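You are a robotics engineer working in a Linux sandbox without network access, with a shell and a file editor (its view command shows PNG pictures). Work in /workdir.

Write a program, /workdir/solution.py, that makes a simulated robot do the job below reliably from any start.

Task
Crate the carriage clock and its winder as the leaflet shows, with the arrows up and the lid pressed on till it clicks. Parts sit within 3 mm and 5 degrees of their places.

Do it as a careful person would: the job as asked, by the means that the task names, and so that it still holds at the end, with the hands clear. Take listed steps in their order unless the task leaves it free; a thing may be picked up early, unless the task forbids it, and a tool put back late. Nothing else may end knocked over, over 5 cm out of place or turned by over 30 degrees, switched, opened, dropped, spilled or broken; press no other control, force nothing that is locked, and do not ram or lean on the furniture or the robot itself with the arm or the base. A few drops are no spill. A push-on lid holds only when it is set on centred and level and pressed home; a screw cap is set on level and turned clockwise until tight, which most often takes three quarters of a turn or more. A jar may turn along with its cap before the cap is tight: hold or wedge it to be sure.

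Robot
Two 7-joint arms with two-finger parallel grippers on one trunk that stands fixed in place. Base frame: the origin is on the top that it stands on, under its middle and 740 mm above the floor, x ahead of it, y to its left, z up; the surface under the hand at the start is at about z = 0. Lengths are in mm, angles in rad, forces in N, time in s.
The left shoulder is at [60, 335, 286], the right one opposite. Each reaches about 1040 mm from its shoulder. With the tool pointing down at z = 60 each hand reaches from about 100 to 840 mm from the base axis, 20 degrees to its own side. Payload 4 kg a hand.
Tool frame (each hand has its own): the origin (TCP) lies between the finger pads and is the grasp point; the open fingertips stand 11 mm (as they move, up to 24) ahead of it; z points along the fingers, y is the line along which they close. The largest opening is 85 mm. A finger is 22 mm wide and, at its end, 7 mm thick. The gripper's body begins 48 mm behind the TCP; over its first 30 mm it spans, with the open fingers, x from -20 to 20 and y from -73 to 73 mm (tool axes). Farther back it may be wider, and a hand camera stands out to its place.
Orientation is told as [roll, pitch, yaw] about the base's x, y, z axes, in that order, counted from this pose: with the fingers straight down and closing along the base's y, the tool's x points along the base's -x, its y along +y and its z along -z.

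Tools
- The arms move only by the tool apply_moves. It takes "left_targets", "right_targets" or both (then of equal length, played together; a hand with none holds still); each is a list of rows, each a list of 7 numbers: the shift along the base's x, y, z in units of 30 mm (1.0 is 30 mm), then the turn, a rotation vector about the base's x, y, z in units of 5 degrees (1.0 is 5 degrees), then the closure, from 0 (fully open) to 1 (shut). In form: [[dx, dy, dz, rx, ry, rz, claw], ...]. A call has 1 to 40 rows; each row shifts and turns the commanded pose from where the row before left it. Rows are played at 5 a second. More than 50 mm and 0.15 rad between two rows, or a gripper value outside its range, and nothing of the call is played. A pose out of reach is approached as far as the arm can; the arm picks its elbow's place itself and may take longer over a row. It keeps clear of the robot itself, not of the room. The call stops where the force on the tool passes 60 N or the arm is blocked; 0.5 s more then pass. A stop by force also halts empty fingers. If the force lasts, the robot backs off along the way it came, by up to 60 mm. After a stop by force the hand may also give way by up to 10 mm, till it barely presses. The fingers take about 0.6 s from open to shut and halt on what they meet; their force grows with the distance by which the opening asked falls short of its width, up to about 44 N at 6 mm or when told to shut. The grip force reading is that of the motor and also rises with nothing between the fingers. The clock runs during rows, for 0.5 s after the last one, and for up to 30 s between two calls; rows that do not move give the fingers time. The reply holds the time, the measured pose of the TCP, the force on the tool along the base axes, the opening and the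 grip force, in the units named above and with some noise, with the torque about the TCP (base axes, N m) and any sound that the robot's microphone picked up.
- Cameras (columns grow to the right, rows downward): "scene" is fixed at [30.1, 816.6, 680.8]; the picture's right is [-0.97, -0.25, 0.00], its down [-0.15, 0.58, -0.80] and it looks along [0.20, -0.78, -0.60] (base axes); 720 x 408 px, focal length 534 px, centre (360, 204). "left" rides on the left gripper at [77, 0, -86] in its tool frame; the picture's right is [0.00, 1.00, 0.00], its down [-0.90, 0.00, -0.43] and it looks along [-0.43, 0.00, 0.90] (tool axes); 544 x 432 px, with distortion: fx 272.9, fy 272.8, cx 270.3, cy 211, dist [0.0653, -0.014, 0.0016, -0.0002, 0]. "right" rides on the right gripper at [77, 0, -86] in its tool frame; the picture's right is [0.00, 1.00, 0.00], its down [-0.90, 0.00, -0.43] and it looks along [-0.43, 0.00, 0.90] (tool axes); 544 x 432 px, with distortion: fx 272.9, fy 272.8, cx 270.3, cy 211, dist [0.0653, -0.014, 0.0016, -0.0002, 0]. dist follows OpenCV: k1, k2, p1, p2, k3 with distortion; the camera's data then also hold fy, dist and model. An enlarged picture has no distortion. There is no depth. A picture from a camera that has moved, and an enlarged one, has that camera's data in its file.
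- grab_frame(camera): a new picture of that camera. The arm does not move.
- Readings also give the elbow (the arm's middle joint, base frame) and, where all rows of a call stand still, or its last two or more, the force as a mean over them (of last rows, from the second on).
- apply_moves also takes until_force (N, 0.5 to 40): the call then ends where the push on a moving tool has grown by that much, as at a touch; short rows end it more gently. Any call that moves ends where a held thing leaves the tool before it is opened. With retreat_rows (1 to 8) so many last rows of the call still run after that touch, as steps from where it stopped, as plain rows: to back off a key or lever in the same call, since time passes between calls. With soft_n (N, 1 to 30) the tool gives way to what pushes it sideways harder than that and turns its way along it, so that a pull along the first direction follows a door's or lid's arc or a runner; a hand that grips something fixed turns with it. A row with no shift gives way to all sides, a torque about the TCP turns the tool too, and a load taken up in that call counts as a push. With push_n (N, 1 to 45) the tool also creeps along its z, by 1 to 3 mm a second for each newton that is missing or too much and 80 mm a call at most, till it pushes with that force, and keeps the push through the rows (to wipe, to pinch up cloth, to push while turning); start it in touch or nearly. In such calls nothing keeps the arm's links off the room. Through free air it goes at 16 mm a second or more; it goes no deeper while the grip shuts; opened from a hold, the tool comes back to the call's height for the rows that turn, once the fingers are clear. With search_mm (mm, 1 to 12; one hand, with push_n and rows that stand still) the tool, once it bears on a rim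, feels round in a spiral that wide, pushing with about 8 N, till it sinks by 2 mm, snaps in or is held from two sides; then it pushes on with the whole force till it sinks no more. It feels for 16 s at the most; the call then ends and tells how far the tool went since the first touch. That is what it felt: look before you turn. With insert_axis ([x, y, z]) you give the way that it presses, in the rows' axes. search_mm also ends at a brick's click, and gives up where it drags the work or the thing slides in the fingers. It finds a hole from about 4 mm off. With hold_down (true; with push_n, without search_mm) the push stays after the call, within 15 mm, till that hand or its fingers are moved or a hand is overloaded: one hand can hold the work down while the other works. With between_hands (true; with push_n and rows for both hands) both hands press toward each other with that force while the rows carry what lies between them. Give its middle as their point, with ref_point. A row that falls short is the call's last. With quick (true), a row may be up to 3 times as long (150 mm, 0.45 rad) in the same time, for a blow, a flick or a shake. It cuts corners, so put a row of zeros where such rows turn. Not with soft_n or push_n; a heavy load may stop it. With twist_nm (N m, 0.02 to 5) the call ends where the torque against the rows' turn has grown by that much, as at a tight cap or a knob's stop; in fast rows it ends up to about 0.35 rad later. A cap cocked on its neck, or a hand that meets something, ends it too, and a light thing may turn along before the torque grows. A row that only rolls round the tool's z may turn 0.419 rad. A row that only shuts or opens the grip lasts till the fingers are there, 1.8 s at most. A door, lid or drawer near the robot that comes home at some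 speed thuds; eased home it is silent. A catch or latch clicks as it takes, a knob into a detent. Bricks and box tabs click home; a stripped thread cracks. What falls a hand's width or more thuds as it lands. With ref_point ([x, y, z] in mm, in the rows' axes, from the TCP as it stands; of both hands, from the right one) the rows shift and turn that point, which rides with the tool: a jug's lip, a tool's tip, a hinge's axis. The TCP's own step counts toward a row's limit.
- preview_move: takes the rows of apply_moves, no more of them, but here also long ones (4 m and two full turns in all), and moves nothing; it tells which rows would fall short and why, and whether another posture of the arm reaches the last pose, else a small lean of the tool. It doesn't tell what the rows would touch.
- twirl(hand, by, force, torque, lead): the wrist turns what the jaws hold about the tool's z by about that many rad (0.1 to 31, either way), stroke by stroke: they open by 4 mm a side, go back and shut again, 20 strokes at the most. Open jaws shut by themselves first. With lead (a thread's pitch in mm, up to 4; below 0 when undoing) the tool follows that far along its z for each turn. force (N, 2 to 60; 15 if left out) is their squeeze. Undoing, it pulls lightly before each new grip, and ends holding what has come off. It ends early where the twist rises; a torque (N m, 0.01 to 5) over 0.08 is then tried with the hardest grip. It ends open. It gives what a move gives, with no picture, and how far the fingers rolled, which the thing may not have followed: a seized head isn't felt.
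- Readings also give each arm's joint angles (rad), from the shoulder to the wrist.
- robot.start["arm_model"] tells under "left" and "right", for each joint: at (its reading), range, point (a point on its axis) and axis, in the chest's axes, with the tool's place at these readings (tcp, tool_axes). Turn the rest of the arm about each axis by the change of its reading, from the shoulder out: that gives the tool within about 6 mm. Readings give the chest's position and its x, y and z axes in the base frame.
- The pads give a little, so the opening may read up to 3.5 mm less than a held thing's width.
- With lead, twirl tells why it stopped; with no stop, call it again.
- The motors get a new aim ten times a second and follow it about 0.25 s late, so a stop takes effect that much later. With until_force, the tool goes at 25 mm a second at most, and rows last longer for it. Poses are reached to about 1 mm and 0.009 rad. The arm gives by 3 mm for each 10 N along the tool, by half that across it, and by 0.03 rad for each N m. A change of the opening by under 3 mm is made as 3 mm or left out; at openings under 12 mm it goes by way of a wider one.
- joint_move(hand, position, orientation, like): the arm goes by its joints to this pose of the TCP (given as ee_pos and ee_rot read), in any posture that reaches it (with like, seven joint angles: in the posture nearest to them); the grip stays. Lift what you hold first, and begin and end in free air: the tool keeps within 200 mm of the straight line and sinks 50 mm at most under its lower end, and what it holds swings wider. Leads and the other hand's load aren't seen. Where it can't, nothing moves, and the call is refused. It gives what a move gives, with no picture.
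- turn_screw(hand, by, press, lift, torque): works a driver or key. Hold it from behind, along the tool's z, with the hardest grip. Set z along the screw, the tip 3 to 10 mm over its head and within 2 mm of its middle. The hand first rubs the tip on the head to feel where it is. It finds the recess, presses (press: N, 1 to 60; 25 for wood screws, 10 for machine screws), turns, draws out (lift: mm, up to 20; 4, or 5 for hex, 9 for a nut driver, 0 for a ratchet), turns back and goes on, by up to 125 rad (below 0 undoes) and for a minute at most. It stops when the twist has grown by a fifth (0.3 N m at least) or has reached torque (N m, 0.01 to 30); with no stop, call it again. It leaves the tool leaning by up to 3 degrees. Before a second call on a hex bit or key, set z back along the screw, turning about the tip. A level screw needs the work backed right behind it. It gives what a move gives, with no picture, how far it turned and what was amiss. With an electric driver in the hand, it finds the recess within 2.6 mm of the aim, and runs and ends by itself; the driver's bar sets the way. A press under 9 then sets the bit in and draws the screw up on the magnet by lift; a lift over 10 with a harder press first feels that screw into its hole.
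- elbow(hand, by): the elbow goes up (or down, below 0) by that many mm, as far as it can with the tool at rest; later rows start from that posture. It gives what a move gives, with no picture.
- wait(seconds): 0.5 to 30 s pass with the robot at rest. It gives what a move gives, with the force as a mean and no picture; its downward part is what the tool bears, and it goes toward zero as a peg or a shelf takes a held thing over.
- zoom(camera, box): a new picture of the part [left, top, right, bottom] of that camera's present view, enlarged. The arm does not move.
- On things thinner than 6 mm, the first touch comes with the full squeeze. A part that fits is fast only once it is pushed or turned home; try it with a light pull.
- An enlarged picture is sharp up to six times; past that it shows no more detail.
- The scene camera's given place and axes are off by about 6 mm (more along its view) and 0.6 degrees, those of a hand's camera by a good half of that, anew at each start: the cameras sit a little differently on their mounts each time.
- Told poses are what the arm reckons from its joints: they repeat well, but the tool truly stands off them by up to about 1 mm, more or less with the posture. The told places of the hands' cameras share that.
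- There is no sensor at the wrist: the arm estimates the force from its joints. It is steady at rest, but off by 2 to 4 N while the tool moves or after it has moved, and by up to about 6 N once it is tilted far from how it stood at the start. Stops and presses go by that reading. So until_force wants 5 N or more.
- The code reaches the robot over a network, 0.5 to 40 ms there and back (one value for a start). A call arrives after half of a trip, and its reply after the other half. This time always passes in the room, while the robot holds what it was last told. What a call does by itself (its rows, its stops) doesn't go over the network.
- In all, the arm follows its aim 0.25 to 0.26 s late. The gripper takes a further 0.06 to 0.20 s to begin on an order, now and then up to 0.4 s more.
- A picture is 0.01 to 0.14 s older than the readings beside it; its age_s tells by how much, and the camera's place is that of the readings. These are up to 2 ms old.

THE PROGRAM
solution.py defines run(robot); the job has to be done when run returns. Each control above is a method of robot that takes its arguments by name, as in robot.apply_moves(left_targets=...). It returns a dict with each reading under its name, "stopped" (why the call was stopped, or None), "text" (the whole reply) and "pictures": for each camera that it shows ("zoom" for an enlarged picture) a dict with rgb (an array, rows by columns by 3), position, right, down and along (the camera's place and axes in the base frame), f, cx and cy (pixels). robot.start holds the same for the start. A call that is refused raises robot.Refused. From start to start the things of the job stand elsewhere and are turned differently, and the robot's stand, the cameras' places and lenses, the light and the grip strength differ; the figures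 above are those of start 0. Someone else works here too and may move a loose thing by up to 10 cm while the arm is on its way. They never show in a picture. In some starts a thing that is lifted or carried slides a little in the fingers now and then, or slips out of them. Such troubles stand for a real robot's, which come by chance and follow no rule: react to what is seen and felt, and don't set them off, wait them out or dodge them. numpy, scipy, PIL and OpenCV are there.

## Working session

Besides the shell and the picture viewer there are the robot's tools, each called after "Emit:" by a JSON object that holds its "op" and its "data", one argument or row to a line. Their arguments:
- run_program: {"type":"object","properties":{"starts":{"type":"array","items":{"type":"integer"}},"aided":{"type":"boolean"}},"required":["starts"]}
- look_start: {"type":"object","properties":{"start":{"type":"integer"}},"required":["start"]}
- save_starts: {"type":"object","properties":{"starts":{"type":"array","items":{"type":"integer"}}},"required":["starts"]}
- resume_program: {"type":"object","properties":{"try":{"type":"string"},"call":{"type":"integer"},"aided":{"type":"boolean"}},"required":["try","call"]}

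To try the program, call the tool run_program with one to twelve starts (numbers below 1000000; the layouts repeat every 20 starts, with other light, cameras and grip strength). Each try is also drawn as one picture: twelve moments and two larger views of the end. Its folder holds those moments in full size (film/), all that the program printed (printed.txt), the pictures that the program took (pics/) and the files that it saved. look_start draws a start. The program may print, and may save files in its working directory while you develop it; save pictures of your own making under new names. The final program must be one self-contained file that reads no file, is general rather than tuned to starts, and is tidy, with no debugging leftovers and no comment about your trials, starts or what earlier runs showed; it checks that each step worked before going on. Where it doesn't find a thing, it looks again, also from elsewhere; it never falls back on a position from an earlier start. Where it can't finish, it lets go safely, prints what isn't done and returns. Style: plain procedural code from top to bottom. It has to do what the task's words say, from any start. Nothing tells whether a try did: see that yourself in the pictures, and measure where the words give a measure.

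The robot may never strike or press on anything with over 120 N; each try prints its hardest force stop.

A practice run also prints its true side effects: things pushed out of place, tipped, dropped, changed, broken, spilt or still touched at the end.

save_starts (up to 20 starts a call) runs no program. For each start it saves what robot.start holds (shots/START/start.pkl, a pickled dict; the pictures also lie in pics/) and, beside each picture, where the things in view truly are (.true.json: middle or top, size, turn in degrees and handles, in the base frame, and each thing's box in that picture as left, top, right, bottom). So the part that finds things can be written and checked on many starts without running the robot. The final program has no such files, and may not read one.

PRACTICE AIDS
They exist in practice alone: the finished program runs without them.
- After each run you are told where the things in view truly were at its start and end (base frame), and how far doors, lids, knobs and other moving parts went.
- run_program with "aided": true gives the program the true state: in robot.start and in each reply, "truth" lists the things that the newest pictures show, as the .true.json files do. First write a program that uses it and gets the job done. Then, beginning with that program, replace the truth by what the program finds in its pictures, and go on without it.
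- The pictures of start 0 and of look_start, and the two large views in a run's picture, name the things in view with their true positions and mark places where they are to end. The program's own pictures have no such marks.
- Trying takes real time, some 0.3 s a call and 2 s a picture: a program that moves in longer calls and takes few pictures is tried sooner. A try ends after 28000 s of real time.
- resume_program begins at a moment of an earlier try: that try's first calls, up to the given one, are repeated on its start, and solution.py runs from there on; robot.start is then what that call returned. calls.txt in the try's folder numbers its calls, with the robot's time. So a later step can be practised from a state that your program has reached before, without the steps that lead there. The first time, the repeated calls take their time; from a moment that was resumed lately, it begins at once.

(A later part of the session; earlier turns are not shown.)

```bash
cd /workdir && cat dev/g_plan.py dev/h_work.py; cat dev/x_log.py; cat dev/odd
```

```text
# ---------------------------------------------------------------- choosing a grasp

@functools.cache
def grasps(kind, askew):
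    """Ways to hold a part, grouped by width: the tool's poses in the part's frame and what each costs."""
    shape, groups, found = KINDS[kind], {}, []
    for rank, (axis, width, point) in enumerate(shape['holds']):
        for angle, flip in itertools.product(range(-180, 180, 15), SIDES):
            ahead = turn(np.radians(angle) * axis) @ np.cross(axis, Y if axis[0] else X)
            tool = pose(point - ahead * (fingertip(width) - 10), np.c_[np.cross(flip * axis, ahead), flip * axis, ahead])
            if 'thin' not in shape or point[0] * tool[0, 0] >= 0:       # the camera has to see a panel's end
                groups.setdefault(width, []).append((tool, 0.15 * rank))
    for width, group in groups.items():
        tools, costs = (np.array(column) for column in zip(*group))
        clear = clearance(tools, gripper(width + 4), placed(pose(), shape['hull'])) > 1
        found.append((width, tools[clear] @ spin(askew, X), costs[clear]))
    return found


def slant(tools):
    return np.degrees(np.arccos(np.clip(-tools[..., 2, 2], -1, 1)))


def choices(name, start, goals, steepest=55, askew=0):
    """Ways to take a part from a pose to one of some goals, best first, as (hand, grasp, width, opening, goal)."""
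    world, around, found = obstacles([name]), obstacles([name], floor=False), []
    goals, depth, short = np.reshape(goals, (-1, 4, 4)), shape_of(name)['depth'], shape_of(name).get('short', 0)
    for (width, tools, costs), hand in itertools.product(grasps(PARTS[name][0], askew), HANDS):
        keep = (slant(start @ tools) < 58) & (slant(goals[:, None] @ tools) < steepest).any(0)
        for back, up in ((0, 0), (55, 0), (0, 45)):
            keep[keep] = arm_fits(hand, raised(backed(start @ tools[keep], back), up), world)
        keep[keep] = clearance(start @ tools[keep], gripper(width), world, 2) > 1
        tools, costs, picks = tools[keep], costs[keep], start @ tools[keep]
        openings = np.minimum(width + np.array([22, 14, 8 + abs(askew) / 2]), STROKE)
        room = np.array([np.min([clearance(backed(picks, back), gripper(opening), around, 8) for back in (0, 25, 55)], axis=0)
                         for opening in openings])
        crowding = (8 - room) / 4 + [[0], [0.4], [0.7]] + 100 * (room < 2)
        joints, margin = posture(hand, picks)
        costs = costs + crowding.min(0) + slant(picks) / 25 + 3 * np.maximum(0.5 - margin, 0) + 0.5 * (hand != state['busy'])
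        costs += 0.1 * np.abs(joints[:, 6] - state[hand]['joints'][6])

        puts = raised(goals[:, None] @ tools, short)
        keep = (costs < 100) & (slant(puts) < steepest)
        for back, up in ((0, 0), (45, 0), (0, depth - short + 25)):
            keep[keep] = arm_fits(hand, raised(backed(puts[keep], back), up), world)
        for back in (0, 20, 45):
            keep[keep] = clearance(backed(puts[keep], back), gripper(width + 8), world, 2) > 1
        (ends, margin), (goal, tool) = posture(hand, puts[keep]), np.nonzero(keep)
        totals = costs[tool] + slant(puts[keep]) / 10 + 3 * np.maximum(0.5 - margin, 0) + 0.1 * np.abs(ends - joints[tool]).max(1)
        totals += 8 * np.maximum(puts[keep][:, 2, 0], 0) * (width < 30)       # the camera would look down on it end on
        found += [(total, hand, tools[t], width, openings[crowding[:, t].argmin()], goals[g]) for total, g, t in zip(totals, goal, tool)]
    return [entry[1:] for entry in sorted(found, key=lambda entry: entry[0])]


def free_spots(name, attitude):
    """Poses in which a part could be set down on the roomiest places of the mat."""
    places = carry(state['crate'], [(x, y, 60) for x in range(-380, 400, 20) for y in range(-100, 120, 20)])
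    room = distances(places, things([name])).min(1) - np.linalg.norm(shape_of(name)['size'][:2]) / 2
    merit = np.where(room > 15, room.clip(0, 45) - 0.03 * np.linalg.norm(places - state['crate'][:3, 3], axis=1), -np.inf)
    spots = []
    while len(spots) < 24 and merit.max() > -np.inf:
        place = places[merit.argmax()]
        spots += [pose(place) @ spin(yaw) @ attitude for yaw in range(0, 360, 45)]
        merit[np.linalg.norm(places - place, axis=1) < 150] = -np.inf
    return resting(shape_of(name), np.reshape(spots, (-1, 4, 4)))


def plan(name):
    """The ways to put a part in its place and True; failing those, ways to a better starting point and False."""
    shape, here = shape_of(name), state['parts'][name]
    stands = shape['rests'][0] is UPRIGHT[0]
    goals = state['crate'] @ PARTS[name][1] @ np.array(shape['alike'])
    standing = free_spots(name, pose()) if stands else []
    for askew in (0, 12, -12):
        found = choices(name, here, goals, 33 if stands else 55, askew)
        if found:
            return found, True
        found = choices(name, here, standing, askew=askew)
        if found:
            return found, False
    axis = np.argmax(np.abs(here[2, :3]))
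    level = pose(axes=Rotation.align_vectors([Z], [np.eye(3)[axis] * np.sign(here[2, axis])])[0].as_matrix())
    spots = free_spots(name, level)
    ways = np.array([len(choices(name, spot, standing)) for spot in spots])
    return choices(name, here, spots[ways > ways.max(initial=0) / 3]) or choices(name, here, spots[ways > 0]), False


# ---------------------------------------------------------------- taking and placing

PROBES = [(r * np.cos(a), r * np.sin(a), 0) for r, count in ((0.6, 4), (1.2, 8)) for a in np.arange(count) * 2 * np.pi / count]
ATTEMPTS = 10


def see_part(robot, hand, name):
    """Corrects the pose of a part that lies before a hand. Returns whether it is seen there."""
    return refit([look(robot, hand, corners_of(name, margin=20))], name, (2, 2, 1, 1, 1, 2.5))


def see_site(robot, hand, name):
    """The crate's frame as the parts that a part goes into show it to this hand; None if they don't."""
    _, place, mates, _ = PARTS[name]
    shape = {key: np.array([(*carry(PARTS[mate][1], row[:3]), *row[3:]) for mate in mates for row in shape_of(mate)[key]])
             for key in ('solids', 'edges')}
    mouth = raised(state['crate'] @ place, shape_of(name)['depth'])
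    around = corners_of(name, mouth, 12)[::2] + 12 * Z
    views = [look(robot, hand, points) for points in (np.vstack([corners_of(mate) for mate in mates]), around[:2], around[2:])]
    frame, support, _ = fit(views, dict(shape, size=(60, 60, 60)), state['crate'], (2, 2, 0.7, 0.25, 0.25, 1),
                            things(mates), pose(around.mean(0)))
    return frame if support > 0.6 else None


def see_load(robot, hand, doubt=0.02):
    """Measures how a part sits in the fingers, and notes if it has left them. Returns whether it is seen there."""
    arm, name = state[hand], state[hand]['load']
    if name is None:
        return False
    shape, spread = shape_of(name), (1.5, 0.7, 2.5, 1, 2, 1)
    if 'soft' not in shape and arm['opening'] < STROKE * (1 - arm['closure']) + 1.5:
        arm['load'] = None
        return False
    views = [look(robot, hand, corners_of(name, margin=10))]
    if 'thin' in shape:     # it is seen edge on, and its lower corner shows only from close by
        ends, spread = corners_of(name)[::2], (2, 0.2, 3.5, 0.2, 2.5, 0.2)
        views.append(look(robot, hand, ends[np.argsort(project(views[0], ends)[0][:, 1])[:2]]))
    if 'soft' in shape:     # it shrinks toward the middle of the fingers
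        shrink, solids = np.abs(arm['grip'][1, :3]).round() * (1 - arm['opening'] / arm['width']), np.array(shape['solids'])
        solids[:, :6] -= np.c_[(solids[:, :3] - inverse(arm['grip'])[:3, 3]) * shrink, solids[:, 3:6] * shrink]
        shape = shape | model(shape['size'], solids)
    seen = refit(views, name, spread, arm['at'], shape, doubt)
    arm['grip'] = inverse(arm['at']) @ state['parts'][name]
    if 'soft' in shape and not seen:    # foam gives way to the fingers, so only the camera can tell
        arm['load'] = None
    return seen


def squeeze(robot, hand, name):
    """Shuts the fingers on a part, lightly if they span a block of foam, which would buckle."""
    arm, frame = state[hand], state['parts'][name]
    set_fingers(robot, hand, max(arm['width'] - (4.5 if 'soft' in shape_of(name) and arm['width'] > 30 else 10), 0))
    arm.update(load=name, grip=inverse(arm['at']) @ frame)


def let_go(robot, hand, back=45):
    """Opens the fingers a little and draws them back."""
    arm = state[hand]
    arm['load'] = None
    set_fingers(robot, hand, min(arm['width'] + 8, STROKE))
    shift_hand(robot, hand, backed(arm['at'], back), step=12)


def lower(robot, hand, height, step, force):
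    """Lowers what is held till its middle is at a height or it meets something."""
    arm = state[hand]
    shift_hand(robot, hand, raised(arm['at'], height - state['parts'][arm['load']][2, 3]), step=step, until_force=force)


def pick(robot, name, hand, grasp, width):
    """Takes a part that lies before the open fingers and lifts it. Returns whether it is held."""
    arm, tool = state[hand], state['parts'][name] @ grasp
    arm['width'] = width
    steer(robot, hand, backed(tool, 32))
    if (not see_part(robot, hand, name) or apart(tool, state['parts'][name] @ grasp)[0] > 3
            or shift_hand(robot, hand, tool, step=4, until_force=12)['stopped']):
        shift_hand(robot, hand, backed(tool, 55))
        return False
    rest = state['parts'][name]
    squeeze(robot, hand, name)
    arm['grip'][1] = inverse(grasp)[1]      # the pads centre it and turn it their way
    arm['grip'][:3, :3] = inverse(grasp)[:3, :3]
    if -9 < arm['opening'] - width < 7:
        shift_hand(robot, hand, raised(tool, 45), step=8)
        if see_load(robot, hand):
            return True
        if arm['load']:
            lower(robot, hand, rest[2, 3], 4, 8)
    let_go(robot, hand)
    state['parts'][name] = rest
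    return False


def bring(robot, hand, frame):
    """Carries what is held to a pose. Returns whether it is there and seen in the fingers."""
    arm = state[hand]
    for _ in range(3):
        there = arm['load'] and travel(robot, hand, frame @ inverse(arm['grip']))
        if see_load(robot, hand) and there:
            return True
    return False


def set_down(robot, hand, goal):
    """Sets what is held down on a spot, if it is still held, and lets go."""
    arm = state[hand]
    if bring(robot, hand, raised(goal, 35)):
        steer(robot, hand, raised(goal, 24) @ inverse(arm['grip']))
    if arm['load']:
        lower(robot, hand, goal[2, 3] + 6, 4, 8)
        lower(robot, hand, goal[2, 3] - 2, 1, 8)
        state['parts'][arm['load']] = resting(shape_of(arm['load']), state['parts'][arm['load']][None])[0]
    let_go(robot, hand, 45 if arm['load'] else 0)


def sinks_to(robot, hand, goal, height, slack):
    """Lowers what is held to a height over its place. Returns whether it is seen there, not caught or tipped."""
    name = state[hand]['load']
    lower(robot, hand, goal[2, 3] + height, 1, 8)
    seen = see_load(robot, hand, 0.06 if 'thin' in shape_of(name) else 0.02)
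    return seen and (corners_of(name) - corners_of(name, goal))[::2, 2].max() < height + slack


def slides_in(robot, hand, goal):
    """Lowers what is held into its place in stages. Returns whether it went in."""
    name = state[hand]['load']
    depth, short = shape_of(name)['depth'], shape_of(name).get('short', 0)
    if not all(sinks_to(robot, hand, goal, depth - way, 0.5 + way / 4 + depth / 30) for way in (6, 12) if way <= depth):
        return False
    if depth > 12:
        lower(robot, hand, goal[2, 3] + short, 3, 14)
    return state['parts'][name][2, 3] < goal[2, 3] + short + 4 + depth / 20


def drops_on(robot, hand, goal):
    """Loosens the fingers round the cap, which is too narrow while it is squeezed. Returns whether it drops home."""
    arm, name = state[hand], state[hand]['load']
    lower(robot, hand, goal[2, 3] + shape_of(name)['depth'] - 1.5, 1, 8)
    arm['load'], above = None, state['parts'][name]
    set_fingers(robot, hand, arm['width'] + 4)
    play(robot, hand, [STILL])
    view, state['parts'][name] = look(robot, hand, corners_of(name, margin=20)), goal
    if refit([view], name, (1, 1, 1, 1, 1, 1)) and state['parts'][name][2, 3] < goal[2, 3] + 2.5:
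        return True
    state['parts'][name] = above
    refit([view], name, (1, 1, 2.5, 4, 3, 1))
    squeeze(robot, hand, name)
    return False


def clicks_home(robot, hand, goal):
    """Sets the lid on and presses it down. Returns whether it was heard to catch or withstands a light pull."""
    arm = state[hand]
    if not sinks_to(robot, hand, goal, 2, 3.5):
        return False
    free = arm['force'][2]
    for force in (25, 42):
        text = play(robot, hand, [STILL] * 10, push_n=force)['text']
        if any('heard' in line and ('snap' in line or 'click' in line) for line in text.splitlines()):
            return True
    play(robot, hand, [(Z, 0 * Z)] * 4)
    for _ in range(20):
        if arm['force'][2] < free - 5 or state['parts'][arm['load']][2, 3] > goal[2, 3] + 7:
            break
        play(robot, hand, [(1.5 * Z, 0 * Z)])
    fast = arm['force'][2] < free - 5
    if fast:
        lower(robot, hand, goal[2, 3] - 3, 1, 15)
    return fast


def insert(robot, hand, place):
    """Lines what is held up with its place and puts it in, feeling round if it catches. Returns whether it is in."""
    arm, name = state[hand], state[hand]['load']
    depth, foot = shape_of(name)['depth'], -Z * shape_of(name)['size'][2] / 2
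    goes_in = {'foam cap': drops_on, 'lid': clicks_home}.get(name, slides_in)
    offset, bias, grip = np.zeros(3), np.zeros(3), arm['grip']
    aside = 45 * unit((place - state['crate'])[:3, 3] * (1, 1, 0)) * ('thin' in shape_of(name))     # wood shows well against the mat
    for probe in PROBES:
        goal = pose(offset) @ place
        if not bring(robot, hand, pose(aside) @ raised(place, depth + 18)) or apart(grip, arm['grip'])[1] > 9:
            break
        steer(robot, hand, raised(goal, depth + 3 + depth / 20) @ inverse(arm['grip']), carry(arm['grip'], foot))
        if goes_in(robot, hand, goal):
            return True
        lean = state['parts'][name][:3, 2] * (1, 1, 0)      # it tips away from an edge that it has caught on
        if np.linalg.norm(lean) * shape_of(name)['size'][0] > 2.5:
            offset = bias = bias + 0.6 * unit(lean)
        else:
            offset = bias + place[:3, :3] @ probe
        shift_hand(robot, hand, raised(arm['at'], max(goal[2, 3] + depth + 18 - state['parts'][name][2, 3], 12)), step=8)
    return False


def pressed_down(robot, hand, name, place):
    """Presses on a panel's top edge with the shut fingertips. Returns whether they find it at its seat."""
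    arm, top = state[hand], placed(place, shape_of(name)['hull'])
    set_fingers(robot, hand, 0)
    for force in (8, 20):
        gap = clearance(arm['at'][None], gripper(0), top, 100)[0]
        touched = shift_hand(robot, hand, raised(arm['at'], -gap - 3 - force / 2), step=2, until_force=force)['stopped']
        gap = clearance(arm['at'][None], gripper(0), top, 100)[0]
        if gap < 2.5:
            break
    shift_hand(robot, hand, raised(arm['at'], 25))
    return bool(touched) and -4 < gap < 2.5


def in_place(name, site):
    """Whether a part sits where the leaflet wants it."""
    goals = site @ PARTS[name][1] @ np.array(shape_of(name)['alike'])
    shift = state['parts'][name][:3, 3] - goals[0, :3, 3]
    return np.linalg.norm(shift) < 3 and shift[2] < 2 and min(apart(goal, state['parts'][name])[1] for goal in goals) < 4.5


def check(robot, hand, name, site, place):
    """Checks a part that has just been let go in its place. Returns 'placed', 'again' or 'lost'."""
    state['parts'][name] = place
    if 'thin' in shape_of(name):
        return 'placed' if pressed_down(robot, hand, name, place) else 'lost'
    if see_part(robot, hand, name) and in_place(name, site) or name == 'lid':
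        return 'placed'
    if not inspect(robot, name, loose=False):
        return 'lost'
    return 'placed' if in_place(name, site) else 'again'


def move_part(robot, name, skip):
    """One attempt at taking a part to its place or to a better starting point, leaving out some of the best grasps.

    Returns 'placed', 'again' (its pose is known), 'lost' (it has to be looked for) or 'stuck'.
    """
    options, final = plan(name)
    here = state['parts'][name]
    for hand, grasp, width, opening, goal in (options[skip:] + options[:skip])[:24:3]:
        take_turn(robot, hand)
        set_fingers(robot, hand, opening)
        hover = raised(goal, shape_of(name)['depth'] + 18)
        site = see_site(robot, hand, name) if final and travel(robot, hand, hover @ grasp) else None
        if (site is not None or not final) and travel(robot, hand, backed(here @ grasp, 55)):
            break
    else:
        return 'stuck'
    if not see_part(robot, hand, name):
        return 'lost'
    if max(apart(here, state['parts'][name])) > 6:
        return 'again'
    here = state['parts'][name]
    if not pick(robot, name, hand, grasp, width):
        return 'lost'
    if final:
        place = site @ inverse(state['crate']) @ goal
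        if insert(robot, hand, place):
            let_go(robot, hand)
            return check(robot, hand, name, site, place)
    elif bring(robot, hand, raised(goal, 35)):
        here = goal
    set_down(robot, hand, here)
    return 'lost'


def install(robot, name):
    """Puts a part in its place. Returns whether it is there."""
    loose = PARTS[name][3] is None
    outcome = 'lost' if loose else 'again'
    for attempt in range(ATTEMPTS):
        if outcome in ('lost', 'stuck') and not locate(robot, name, loose):
            return False
        outcome = move_part(robot, name, skip=max(attempt - 2, 0))
        if outcome == 'placed':
            return True
    return False


def run(robot):
    begin(robot)
    draw_back(robot)
    for hand in HANDS:
        if not calibrate(robot, hand) and park(robot, hand):
            calibrate(robot, hand)
    todo = list(PARTS)[1:]
    if find_crate(robot):
        find_leaflet(survey(robot, [name for name in todo if name not in state['parts']]))
        while todo and install(robot, todo[0]):
            todo.pop(0)
    for hand in HANDS:
        park(robot, hand)
    print('Not done, not in place: ' + ', '.join(todo) if todo else 'The clock is crated and the lid is on.')


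# ======== development logging
import pickle, time
np.set_printoptions(precision=2,suppress=True,linewidth=200)
LOG=open('log.txt','w',buffering=1); CL={'n':0,'t':0,'v':0,'res':[]}
def brief(T): return np.r_[T[:3,3],Rotation.from_matrix(T[:3,:3]).as_euler('xyz',degrees=True)].round(2)
def loc(T): return brief(inverse(state['crate'])@T) if state.get('crate') is not None else brief(T)
def log(*a): print(f"[{CL['n']} {CL['t']:.0f}]",*a,file=LOG)
class Spy:
    def __init__(s,r): s.r=r; s.start=r.start; s.Refused=r.Refused
    def __getattr__(s,k):
        def f(**kw):
            CL['n']+=1
            try: r=getattr(s.r,k)(**kw)
            except s.Refused as e: log('REFUSED',k,str(e)[:200]); raise
            CL['t']=r.get('t',CL['t'])
            if k not in('zoom','grab_frame'):
                h=kw.get('hand') or ('left' if 'left_targets' in kw else 'right')
                extra=[l[:150] for l in r['text'].split('\n') if l and not l.startswith(('left_','right_','chest','t:','left joints','right joints','stops so far','Played','played','Pictures','pictures'))]
                p=np.array(r[h+'_ee_pos']); p=carry(inverse(state['crate']),p) if state.get('crate') is not None else p
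                log('   ',k[:5],h[0],p.round(1),'F',r[h+'_contact_force'],'o',r[h+'_opening'],{a:b for a,b in kw.items() if a in('until_force','push_n')} or '','STOP'*bool(r['stopped']),extra or '')
            return r
        return f
def wrap(name,show):
    f=globals()[name]
    def g(*a,**k):
        t=time.process_time(); r=f(*a,**k); m=show(r,*a,**k)
        if m is not None: log(name,m,f'{time.process_time()-t:.1f}s' if time.process_time()-t>1 else '')
        return r
    globals()[name]=g
def _look(v,robot,hand,points=None):
    CL['v']+=1; v['id']=CL['v']
    q=dict(v,rgb=cv2.imencode('.jpg',v['rgb'].astype(np.uint8),[1,96,cv2.IMWRITE_JPEG_SAMPLING_FACTOR,cv2.IMWRITE_JPEG_SAMPLING_FACTOR_444])[1].ravel(),who=hand,state={k:({a:b for a,b in x.items() if a!='lens'} if k in HANDS else x) for k,x in state.items()})
    pickle.dump(q,open(f"v{CL['v']:03d}.pkl",'wb'))
wrap('look',_look)
FITS=[]
def _fit(r,views,shape,frame,spread,blockers,pivot=None,roam=True):
    import sys
    who=sys._getframe(2).f_code.co_name
    if who=='refit': who=sys._getframe(4).f_code.co_name
    if who in('search','<listcomp>','calibrate') or who=='right_way_round' and (r[1]<.45 or shape['size'][2]>5): return None
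    FITS.append(dict(who=who,views=[v.get('id') for v in views],shape={k:shape[k] for k in('size','solids','edges')},frame=frame,spread=spread,blockers=blockers.astype(np.float32),pivot=pivot,result=r))
    if sys._getframe(2).f_code.co_name=='refit': CL['tries']=CL.get('tries',[])+[(len(FITS)-1,round(float(r[1]),2),r[2],r[0])]; CL['who']=who; CL['from']=frame; return None
    return f"#{len(FITS)-1} {who} v{[v.get('id') for v in views]} sup {r[1]:.2f} n {r[2]} d {np.round(apart(frame,r[0]),2)} {loc(r[0])}"
wrap('fit',_fit)
def _refit(r,views,name,*a,**k):
    T=CL.pop('tries'); P=state['parts'][name]; k=[t for t in T if t[3] is P] or T
    return f"#{k[0][0]} {CL['who']} v{[v.get('id') for v in views]} {'' if r else 'UNSEEN '}sup {[t[1] for t in T]} n {k[0][2]} d {np.round(apart(CL['from'],P),1)} {loc(P).round(1)}"
wrap('refit',_refit)
wrap('search',lambda r,views,shape,b:f"{shape['size']} v{[v.get('id') for v in views]} {r[1]:.2f} {loc(r[0])}")
wrap('calibrate',lambda r,robot,hand:f"{hand} {r}")
wrap('plan',lambda r,name:f"{name} n {len(r[0])} final {r[1]} "+(f"{r[0][0][0]} w {r[0][0][2]} o {r[0][0][3]} slant {slant(state['parts'][name]@r[0][0][1]):.0f}/{slant(r[0][0][4]@r[0][0][1]):.0f} goal {loc(r[0][0][4])}" if r[0] else ''))
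wrap('travel',lambda r,*a:None if r else 'FAILED')
wrap('lower',lambda r,robot,hand,h,*a:f"to {h:.1f} F {state[hand]['force']} o {state[hand]['opening']} part {loc(state[hand]['at']@state[hand]['grip']).round(1)}")
for _n in ('inspect','pick','slides_in','drops_on','clicks_home','pressed_down'): wrap(_n,lambda r,*a,**k:f"-> {r}")
def _mp(r,robot,name,skip):
    CL['res'].append(name.replace('foam ','').replace(' panel','').replace('post ','p')+':'+r[0]); return f"{name} ==> {r}"
wrap('move_part',_mp)
_run=run
def run(robot):
    try: _run(Spy(robot))
    finally:
        pickle.dump(FITS,open('fits.pkl','wb')); print(' '.join(CL['res']),'t',round(CL['t']),'pics',CL['v'],'cpu',round(time.process_time()))
#!/bin/bash
# unusual events of runs
for r in /workdir/runs/$1*; do echo "$(basename $r) $(tail -1 $r/printed.txt)"; grep -h "STOP\|REFUSED\|FAILED\|UNSEEN\|heard\|-> False\|==> \(again\|stuck\)" $r/log.txt | grep -v "o 0.0 {'until_force': 8} STOP\|'push_n': 25} *\['heard: snap" | sed 's/  */ /g; s/the commanded pose.*//' | cut -c1-150 | head -${2:-12}; done
```

Emit:
{"op": "run_program", "data": {
  "starts": [68,66,67,71,60,62,69,78],
  "aided": false
}}

```text
start 68: the program ran to its end; ended at 645 s after 479 calls; force stops 0; side effects: none; picture: runs/036_start68/film.png
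truly, at the start (base frame, mm): foam bed middle [329.0, 259.0, 29.0], turned 93.0 degrees; carriage clock middle [307.0, 450.0, 50.0], turned 103.0 degrees; clock winder middle [250.0, 425.0, 43.0], turned -90.0 degrees; foam cap middle [169.0, 233.0, 23.0], turned -146.0 degrees; corner post middle [435.0, 250.0, 78.0], turned -90.0 degrees; corner post middle [435.0, 315.0, 78.0], turned -90.0 degrees; corner post middle [435.0, 380.0, 78.0], turned -90.0 degrees; corner post middle [435.0, 445.0, 78.0], turned -90.0 degrees; long panel middle [450.0, -130.0, 61.0], turned -90.0 degrees; short panel middle [450.0, -275.0, 61.0], turned -90.0 degrees; long panel middle [395.0, -130.0, 61.0], turned -90.0 degrees; short panel middle [395.0, -275.0, 61.0], turned -90.0 degrees; crate lid middle [219.0, -193.0, 31.0], turned -174.0 degrees; crate leaflet middle [614.0, 4.0, 133.0], turned -90.0 degrees; crate base middle [335.0, 80.0, 37.0], turned -90.0 degrees; crate job board middle [335.0, 80.0, 15.0], turned -90.0 degrees
truly, at the end (base frame, mm): foam bed middle [335.0, 80.0, 69.0], turned -89.0 degrees; corner post middle [378.0, 8.0, 90.0], turned -90.0 degrees; corner post middle [378.0, 152.0, 90.0], turned -90.0 degrees; corner post middle [292.0, 8.0, 90.0], turned -90.0 degrees; corner post middle [292.0, 152.0, 90.0], turned 180.0 degrees; long panel middle [292.0, 79.0, 101.0], turned -90.0 degrees; crate lid middle [335.0, 80.0, 158.0], turned -90.0 degrees; orange t-shirt middle [321.0, -520.0, 32.0], its own corners (two of the hem, then the upper outer ends) [[236.0, -535.0, 2.0], [313.0, -517.0, 1.0], [369.0, -619.0, 1.0], [264.0, -447.0, 1.0]], the middle of its top edge [411.0, -548.0, 2.0], 20% lying open; towel middle [322.0, 736.0,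 21.0], its own corners [[286.0, 709.0, 3.0], [371.0, 631.0, 3.0], [350.0, 893.0, 5.0], [188.0, 737.0, 4.0]], 30% lying open
The clock is crated and the lid is on.
bed:p winder:p clock:p cap:p p1:p p2:p p3:p p4:p far:p near:p left:p right:p lid:p t 645 pics 153 cpu 22

start 66: the program ran to its end; ended at 777 s after 549 calls; force stops 0; side effects: none; picture: runs/036_start66/film.png
truly, at the start (base frame, mm): foam bed middle [305.0, 332.0, 29.0], turned -88.0 degrees; carriage clock middle [255.0, 629.0, 20.0], turned -155.0 degrees; clock winder middle [200.0, 475.0, 43.0], turned -90.0 degrees; foam cap middle [109.0, 111.0, 20.0], turned 85.0 degrees; corner post middle [385.0, 300.0, 78.0], turned -90.0 degrees; corner post middle [385.0, 365.0, 78.0], turned -90.0 degrees; corner post middle [385.0, 430.0, 78.0], turned -90.0 degrees; corner post middle [385.0, 495.0, 78.0], turned -90.0 degrees; long panel middle [400.0, -80.0, 61.0], turned -90.0 degrees; short panel middle [400.0, -225.0, 61.0], turned -90.0 degrees; long panel middle [345.0, -80.0, 61.0], turned -90.0 degrees; short panel middle [345.0, -225.0, 61.0], turned -90.0 degrees; crate lid middle [141.0, -185.0, 31.0], turned -165.0 degrees; crate base middle [285.0, 130.0, 37.0], turned -90.0 degrees; crate leaflet middle [556.0, 144.0, 133.0], turned -91.0 degrees; crate job board middle [285.0, 130.0, 15.0], turned -90.0 degrees
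truly, at the end (base frame, mm): foam bed middle [285.0, 131.0, 69.0], turned -90.0 degrees; carriage clock middle [284.0, 132.0, 100.0], turned -90.0 degrees; clock winder middle [285.0, 85.0, 89.0], turned -91.0 degrees; corner post middle [328.0, 58.0, 90.0], turned -90.0 degrees; corner post middle [328.0, 202.0, 90.0], turned -90.0 degrees; corner post middle [242.0, 58.0, 90.0], turned -180.0 degrees; corner post middle [242.0, 202.0, 90.0], turned -90.0 degrees; long panel middle [243.0, 131.0, 101.0], turned -90.0 degrees; crate lid middle [285.0, 130.0, 158.0], turned -90.0 degrees; orange t-shirt middle [271.0, -470.0, 32.0], its own corners (two of the hem, then the upper outer ends) [[186.0, -485.0, 2.0], [263.0, -467.0, 1.0], [319.0, -569.0, 1.0], [214.0, -397.0, 1.0]], the middle of its top edge [361.0, -498.0, 2.0], 20% lying open; towel middle [272.0, 786.0, 21.0], its own corners [[236.0, 759.0, 3.0], [321.0, 681.0, 3.0], [300.0, 943.0, 5.0], [138.0, 787.0, 4.0]], 30% lying open
The clock is crated and the lid is on.
bed:p winder:p clock:l clock:l clock:p cap:p p1:p p2:p p3:p p4:p far:p near:p left:p right:p lid:p t 777 pics 174 cpu 65

start 67: the program ran to its end; ended at 755 s after 580 calls; force stops 0; side effects: none; picture: runs/036_start67/film.png
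truly, at the start (base frame, mm): foam bed middle [369.0, 201.0, 29.0], turned -77.0 degrees; carriage clock middle [311.0, 323.0, 50.0], turned -17.0 degrees; clock winder middle [250.0, 325.0, 43.0], turned -90.0 degrees; foam cap middle [172.0, 28.0, 23.0], turned -90.0 degrees; corner post middle [435.0, 150.0, 78.0], turned -90.0 degrees; corner post middle [435.0, 215.0, 78.0], turned -90.0 degrees; corner post middle [435.0, 280.0, 78.0], turned -90.0 degrees; corner post middle [435.0, 345.0, 78.0], turned -90.0 degrees; long panel middle [450.0, -230.0, 61.0], turned -90.0 degrees; short panel middle [450.0, -375.0, 61.0], turned -90.0 degrees; long panel middle [395.0, -230.0, 61.0], turned -90.0 degrees; short panel middle [395.0, -375.0, 61.0], turned -90.0 degrees; crate lid middle [239.0, -342.0, 31.0], turned 115.0 degrees; crate leaflet middle [611.0, -15.0, 133.0], turned -90.0 degrees; crate base middle [335.0, -20.0, 37.0], turned -90.0 degrees; crate job board middle [335.0, -20.0, 15.0], turned -90.0 degrees
truly, at the end (base frame, mm): foam bed middle [334.0, -20.0, 69.0], turned -90.0 degrees; carriage clock middle [334.0, -20.0, 100.0], turned -90.0 degrees; corner post middle [378.0, -92.0, 90.0], turned -90.0 degrees; corner post middle [378.0, 52.0, 90.0], turned -90.0 degrees; corner post middle [292.0, -92.0, 90.0], turned 180.0 degrees; corner post middle [292.0, 52.0, 90.0], turned 180.0 degrees; long panel middle [293.0, -19.0, 101.0], turned -90.0 degrees; long panel middle [378.0, -19.0, 101.0], turned -90.0 degrees; crate lid middle [335.0, -20.0, 158.0], turned 90.0 degrees; orange t-shirt middle [321.0, -620.0, 32.0], its own corners (two of the hem, then the upper outer ends) [[236.0, -635.0, 2.0], [313.0, -617.0, 1.0], [369.0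, -719.0, 1.0], [264.0, -547.0, 1.0]], the middle of its top edge [411.0, -648.0, 2.0], 20% lying open; towel middle [322.0, 636.0, 21.0], its own corners [[286.0, 609.0, 3.0], [371.0, 531.0, 3.0], [350.0, 793.0, 5.0], [188.0, 637.0, 4.0]], 30% lying open
The clock is crated and the lid is on.
bed:p winder:p clock:p cap:l cap:l cap:p p1:p p2:p p3:p p4:p far:p near:p left:p right:p lid:p t 755 pics 178 cpu 29

start 71: the program ran to its end; ended at 653 s after 480 calls; force stops 0; side effects: none; picture: runs/036_start71/film.png
truly, at the start (base frame, mm): foam bed middle [474.0, 111.0, 29.0], turned -93.0 degrees; carriage clock middle [372.0, 599.0, 44.0], turned -110.0 degrees; clock winder middle [250.0, 475.0, 43.0], turned -90.0 degrees; foam cap middle [172.0, 246.0, 24.0], turned 14.0 degrees; corner post middle [435.0, 300.0, 78.0], turned -90.0 degrees; corner post middle [435.0, 365.0, 78.0], turned -90.0 degrees; corner post middle [435.0, 430.0, 78.0], turned -90.0 degrees; corner post middle [435.0, 495.0, 78.0], turned -90.0 degrees; long panel middle [450.0, -80.0, 61.0], turned -90.0 degrees; short panel middle [450.0, -225.0, 61.0], turned -90.0 degrees; long panel middle [395.0, -80.0, 61.0], turned -90.0 degrees; short panel middle [395.0, -225.0, 61.0], turned -90.0 degrees; crate lid middle [245.0, -223.0, 31.0], turned 141.0 degrees; crate base middle [335.0, 130.0, 37.0], turned -90.0 degrees; crate job board middle [335.0, 130.0, 15.0], turned -90.0 degrees; crate leaflet middle [615.0, 130.0, 133.0], turned -90.0 degrees
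truly, at the end (base frame, mm): foam bed middle [335.0, 130.0, 69.0], turned -90.0 degrees; carriage clock middle [335.0, 129.0, 100.0], turned -89.0 degrees; corner post middle [378.0, 58.0, 90.0], turned -90.0 degrees; corner post middle [378.0, 202.0, 90.0], turned -90.0 degrees; corner post middle [292.0, 58.0, 90.0], turned -180.0 degrees; corner post middle [292.0, 202.0, 90.0], turned 180.0 degrees; long panel middle [292.0, 129.0, 101.0], turned -90.0 degrees; short panel middle [336.0, 202.0, 101.0], turned 0.0 degrees; crate lid middle [335.0, 130.0, 158.0], turned 90.0 degrees; orange t-shirt middle [321.0, -470.0, 32.0], its own corners (two of the hem, then the upper outer ends) [[236.0, -485.0, 2.0], [313.0, -467.0, 1.0], [369.0, -569.0, 1.0], [264.0, -397.0, 1.0]], the middle of its top edge [411.0, -498.0, 2.0], 20% lying open; towel middle [322.0, 786.0, 21.0], its own corners [[286.0, 759.0, 3.0], [371.0, 681.0, 3.0], [350.0, 943.0, 5.0], [188.0, 787.0, 4.0]], 30% lying open
The clock is crated and the lid is on.
bed:p winder:p clock:p cap:p p1:p p2:p p3:p p4:p far:p near:p left:p right:p lid:p t 653 pics 156 cpu 32

start 60: the program ran to its end; ended at 646 s after 495 calls; force stops 0; side effects: none; picture: runs/036_start60/film.png
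truly, at the start (base frame, mm): foam bed middle [290.0, 240.0, 29.0], turned -90.0 degrees; carriage clock middle [430.0, 413.0, 50.0], turned 91.0 degrees; clock winder middle [200.0, 375.0, 43.0], turned -90.0 degrees; foam cap middle [152.0, 8.0, 26.0], turned 36.0 degrees; corner post middle [385.0, 200.0, 78.0], turned -90.0 degrees; corner post middle [385.0, 265.0, 78.0], turned -90.0 degrees; corner post middle [385.0, 330.0, 78.0], turned -90.0 degrees; corner post middle [385.0, 395.0, 78.0], turned -90.0 degrees; long panel middle [400.0, -180.0, 61.0], turned -90.0 degrees; short panel middle [400.0, -325.0, 61.0], turned -90.0 degrees; long panel middle [345.0, -180.0, 61.0], turned -90.0 degrees; short panel middle [345.0, -325.0, 61.0], turned -90.0 degrees; crate lid middle [225.0, -333.0, 31.0], turned -139.0 degrees; crate leaflet middle [561.0, 32.0, 133.0], turned -92.0 degrees; crate base middle [285.0, 30.0, 37.0], turned -90.0 degrees; crate job board middle [285.0, 30.0, 15.0], turned -90.0 degrees
truly, at the end (base frame, mm): foam bed middle [285.0, 30.0, 69.0], turned -90.0 degrees; carriage clock middle [286.0, 30.0, 100.0], turned -89.0 degrees; corner post middle [328.0, -42.0, 90.0], turned -90.0 degrees; corner post middle [328.0, 102.0, 90.0], turned -90.0 degrees; corner post middle [242.0, -42.0, 90.0], turned -180.0 degrees; corner post middle [242.0, 102.0, 90.0], turned -90.0 degrees; long panel middle [243.0, 30.0, 101.0], turned -90.0 degrees; short panel middle [284.0, -42.0, 101.0], turned 0.0 degrees; crate lid middle [285.0, 30.0, 158.0], turned -90.0 degrees; orange t-shirt middle [271.0, -570.0, 32.0], its own corners (two of the hem, then the upper outer ends) [[186.0, -585.0, 2.0], [263.0, -567.0, 1.0], [319.0,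 -669.0, 1.0], [214.0, -497.0, 1.0]], the middle of its top edge [361.0, -598.0, 2.0], 20% lying open; towel middle [272.0, 686.0, 21.0], its own corners [[236.0, 659.0, 3.0], [321.0, 581.0, 3.0], [300.0, 843.0, 5.0], [138.0, 687.0, 4.0]], 30% lying open
The clock is crated and the lid is on.
bed:p winder:p clock:p cap:p p1:p p2:p p3:p p4:p far:p near:p left:p right:p lid:p t 646 pics 155 cpu 25

start 62: the program ran to its end; ended at 651 s after 476 calls; force stops 0; side effects: none; picture: runs/036_start62/film.png
truly, at the start (base frame, mm): foam bed middle [346.0, 306.0, 29.0], turned 126.0 degrees; carriage clock middle [485.0, 382.0, 50.0], turned -100.0 degrees; clock winder middle [250.0, 425.0, 43.0], turned -90.0 degrees; foam cap middle [197.0, 155.0, 26.0], turned 99.0 degrees; corner post middle [435.0, 250.0, 78.0], turned -90.0 degrees; corner post middle [435.0, 315.0, 78.0], turned -90.0 degrees; corner post middle [435.0, 380.0, 78.0], turned -90.0 degrees; corner post middle [435.0, 445.0, 78.0], turned -90.0 degrees; long panel middle [450.0, -130.0, 61.0], turned -90.0 degrees; short panel middle [450.0, -275.0, 61.0], turned -90.0 degrees; long panel middle [395.0, -130.0, 61.0], turned -90.0 degrees; short panel middle [395.0, -275.0, 61.0], turned -90.0 degrees; crate lid middle [239.0, -223.0, 31.0], turned -135.0 degrees; crate leaflet middle [615.0, 80.0, 133.0], turned -90.0 degrees; crate base middle [335.0, 80.0, 37.0], turned -90.0 degrees; crate job board middle [335.0, 80.0, 15.0], turned -90.0 degrees
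truly, at the end (base frame, mm): foam bed middle [335.0, 80.0, 69.0], turned -90.0 degrees; carriage clock middle [336.0, 80.0, 100.0], turned -90.0 degrees; corner post middle [378.0, 8.0, 90.0], turned -90.0 degrees; corner post middle [378.0, 152.0, 90.0], turned -90.0 degrees; corner post middle [292.0, 8.0, 90.0], turned -90.0 degrees; corner post middle [292.0, 152.0, 90.0], turned 180.0 degrees; long panel middle [291.0, 79.0, 101.0], turned -90.0 degrees; short panel middle [334.0, 7.0, 101.0], turned 0.0 degrees; short panel middle [336.0, 151.0, 101.0], turned 0.0 degrees; crate lid middle [335.0, 80.0, 158.0], turned -90.0 degrees; orange t-shirt middle [321.0, -520.0, 32.0], its own corners (two of the hem, then the upper outer ends) [[236.0, -535.0, 2.0], [313.0, -517.0, 1.0], [369.0, -619.0, 1.0], [264.0, -447.0, 1.0]], the middle of its top edge [411.0, -548.0, 2.0], 20% lying open; towel middle [322.0, 736.0, 21.0], its own corners [[286.0, 709.0, 3.0], [371.0, 631.0, 3.0], [350.0, 893.0, 5.0], [188.0, 737.0, 4.0]], 30% lying open
The clock is crated and the lid is on.
bed:p winder:p clock:p cap:p p1:p p2:p p3:p p4:p far:p near:p left:p right:p lid:p t 651 pics 154 cpu 23

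start 69: the program ran to its end; ended at 673 s after 491 calls; force stops 0; side effects: none; picture: runs/036_start69/film.png
truly, at the start (base frame, mm): foam bed middle [269.0, 308.0, 29.0], turned -4.0 degrees; carriage clock middle [311.0, 415.0, 50.0], turned 90.0 degrees; clock winder middle [200.0, 475.0, 43.0], turned -90.0 degrees; foam cap middle [132.0, 84.0, 26.0], turned -104.0 degrees; corner post middle [385.0, 300.0, 78.0], turned -90.0 degrees; corner post middle [385.0, 365.0, 78.0], turned -90.0 degrees; corner post middle [385.0, 430.0, 78.0], turned -90.0 degrees; corner post middle [385.0, 495.0, 78.0], turned -90.0 degrees; long panel middle [400.0, -80.0, 61.0], turned -90.0 degrees; short panel middle [400.0, -225.0, 61.0], turned -90.0 degrees; long panel middle [345.0, -80.0, 61.0], turned -90.0 degrees; short panel middle [345.0, -225.0, 61.0], turned -90.0 degrees; crate lid middle [135.0, -178.0, 31.0], turned 20.0 degrees; crate base middle [285.0, 130.0, 37.0], turned -90.0 degrees; crate leaflet middle [562.0, 140.0, 133.0], turned -91.0 degrees; crate job board middle [285.0, 130.0, 15.0], turned -90.0 degrees
truly, at the end (base frame, mm): foam bed middle [285.0, 130.0, 69.0], turned -90.0 degrees; carriage clock middle [286.0, 131.0, 100.0], turned -90.0 degrees; clock winder middle [286.0, 84.0, 89.0], turned -90.0 degrees; foam cap middle [286.0, 131.0, 135.0], turned -90.0 degrees; corner post middle [328.0, 58.0, 90.0], turned -90.0 degrees; corner post middle [328.0, 202.0, 90.0], turned -90.0 degrees; corner post middle [242.0, 58.0, 90.0], turned -180.0 degrees; corner post middle [242.0, 202.0, 90.0], turned -90.0 degrees; long panel middle [241.0, 130.0, 101.0], turned -90.0 degrees; long panel middle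 [327.0, 130.0, 101.0], turned -90.0 degrees; crate lid middle [285.0, 130.0, 158.0], turned 90.0 degrees; orange t-shirt middle [271.0, -470.0, 32.0], its own corners (two of the hem, then the upper outer ends) [[186.0, -485.0, 2.0], [263.0, -467.0, 1.0], [319.0, -569.0, 1.0], [214.0, -397.0, 1.0]], the middle of its top edge [361.0, -498.0, 2.0], 20% lying open; towel middle [272.0, 786.0, 21.0], its own corners [[236.0, 759.0, 3.0], [321.0, 681.0, 3.0], [300.0, 943.0, 5.0], [138.0, 787.0, 4.0]], 30% lying open
The clock is crated and the lid is on.
bed:p winder:p clock:p cap:p p1:p p2:p p3:p p4:p far:p near:p left:p right:p lid:p t 673 pics 164 cpu 32

start 78: the program ran to its end; ended at 725 s after 536 calls; force stops 0; side effects: none; picture: runs/036_start78/film.png
truly, at the start (base frame, mm): foam bed middle [340.0, 390.0, 29.0], turned -90.0 degrees; carriage clock middle [434.0, 681.0, 20.0], turned -154.0 degrees; clock winder middle [250.0, 525.0, 43.0], turned -90.0 degrees; foam cap middle [212.0, 239.0, 26.0], turned -111.0 degrees; corner post middle [435.0, 350.0, 78.0], turned -90.0 degrees; corner post middle [435.0, 415.0, 78.0], turned -90.0 degrees; corner post middle [435.0, 480.0, 78.0], turned -90.0 degrees; corner post middle [435.0, 545.0, 78.0], turned -90.0 degrees; long panel middle [450.0, -30.0, 61.0], turned -90.0 degrees; short panel middle [450.0, -175.0, 61.0], turned -90.0 degrees; long panel middle [395.0, -30.0, 61.0], turned -90.0 degrees; short panel middle [395.0, -175.0, 61.0], turned -90.0 degrees; crate lid middle [213.0, -148.0, 31.0], turned -46.0 degrees; crate base middle [335.0, 180.0, 37.0], turned -90.0 degrees; crate job board middle [335.0, 180.0, 15.0], turned -90.0 degrees; crate leaflet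 middle [613.0, 168.0, 133.0], turned -89.0 degrees
truly, at the end (base frame, mm): foam bed middle [335.0, 181.0, 69.0], turned -90.0 degrees; carriage clock middle [336.0, 180.0, 100.0], turned -90.0 degrees; clock winder middle [336.0, 134.0, 89.0], turned 90.0 degrees; foam cap middle [336.0, 180.0, 135.0], turned -90.0 degrees; corner post middle [378.0, 108.0, 90.0], turned -90.0 degrees; corner post middle [292.0, 108.0, 90.0], turned -180.0 degrees; corner post middle [292.0, 252.0, 90.0], turned -179.0 degrees; long panel middle [292.0, 180.0, 101.0], turned -89.0 degrees; short panel middle [336.0, 108.0, 101.0], turned 0.0 degrees; crate lid middle [335.0, 180.0, 158.0], turned -90.0 degrees; orange t-shirt middle [321.0, -420.0, 32.0], its own corners (two of the hem, then the upper outer ends) [[236.0, -435.0, 2.0], [313.0, -417.0, 1.0], [369.0, -519.0, 1.0], [264.0, -347.0, 1.0]], the middle of its top edge [411.0, -448.0, 2.0], 20% lying open; towel middle [322.0, 836.0, 21.0], its own corners [[286.0, 809.0, 3.0], [371.0, 731.0, 3.0], [350.0, 993.0, 5.0], [188.0, 837.0, 4.0]], 30% lying open
The clock is crated and the lid is on.
bed:p winder:p clock:l clock:l clock:p cap:p p1:p p2:p p3:p p4:p far:p near:p left:p right:p lid:p t 725 pics 176 cpu 45
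```

```bash
cd /workdir && dev/odd 036 14
```

```text
036_start60 bed:p winder:p clock:p cap:p p1:p p2:p p3:p p4:p far:p near:p left:p right:p lid:p t 646 pics 155 cpu 25
036_start62 bed:p winder:p clock:p cap:p p1:p p2:p p3:p p4:p far:p near:p left:p right:p lid:p t 651 pics 154 cpu 23
036_start66 bed:p winder:p clock:l clock:l clock:p cap:p p1:p p2:p p3:p p4:p far:p near:p left:p right:p lid:p t 777 pics 174 cpu 65
[163 255] travel FAILED 
[163 255] travel FAILED 
[163 255] travel FAILED 
[163 255] travel FAILED 
[163 255] travel FAILED 
[163 255] travel FAILED 
[163 255] travel FAILED 
[163 255] travel FAILED 
[163 255] travel FAILED 1.1s
[163 255] travel FAILED 1.2s
[163 255] travel FAILED 
[163 255] travel FAILED 1.1s
[163 255] travel FAILED 
[163 255] travel FAILED 
036_start67 bed:p winder:p clock:p cap:l cap:l cap:p p1:p p2:p p3:p p4:p far:p near:p left:p right:p lid:p t 755 pics 178 cpu 29
[156 217] drops_on -> False 
[206 283] drops_on -> False 
036_start68 bed:p winder:p clock:p cap:p p1:p p2:p p3:p p4:p far:p near:p left:p right:p lid:p t 645 pics 153 cpu 22
036_start69 bed:p winder:p clock:p cap:p p1:p p2:p p3:p p4:p far:p near:p left:p right:p lid:p t 673 pics 164 cpu 32
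[105 166] inspect -> False 2.6s
[169 278] apply r [ 47.5 -152.8 37.1] F [-1.3, -2.2, 0.3] o 54.8 STOP ['stopped in row 1 (right hand): the held thing left the tool; 
036_start71 bed:p winder:p clock:p cap:p p1:p p2:p p3:p p4:p far:p near:p left:p right:p lid:p t 653 pics 156 cpu 32
036_start78 bed:p winder:p clock:l clock:l clock:p cap:p p1:p p2:p p3:p p4:p far:p near:p left:p right:p lid:p t 725 pics 176 cpu 45
[160 240] inspect -> False 2.8s
```

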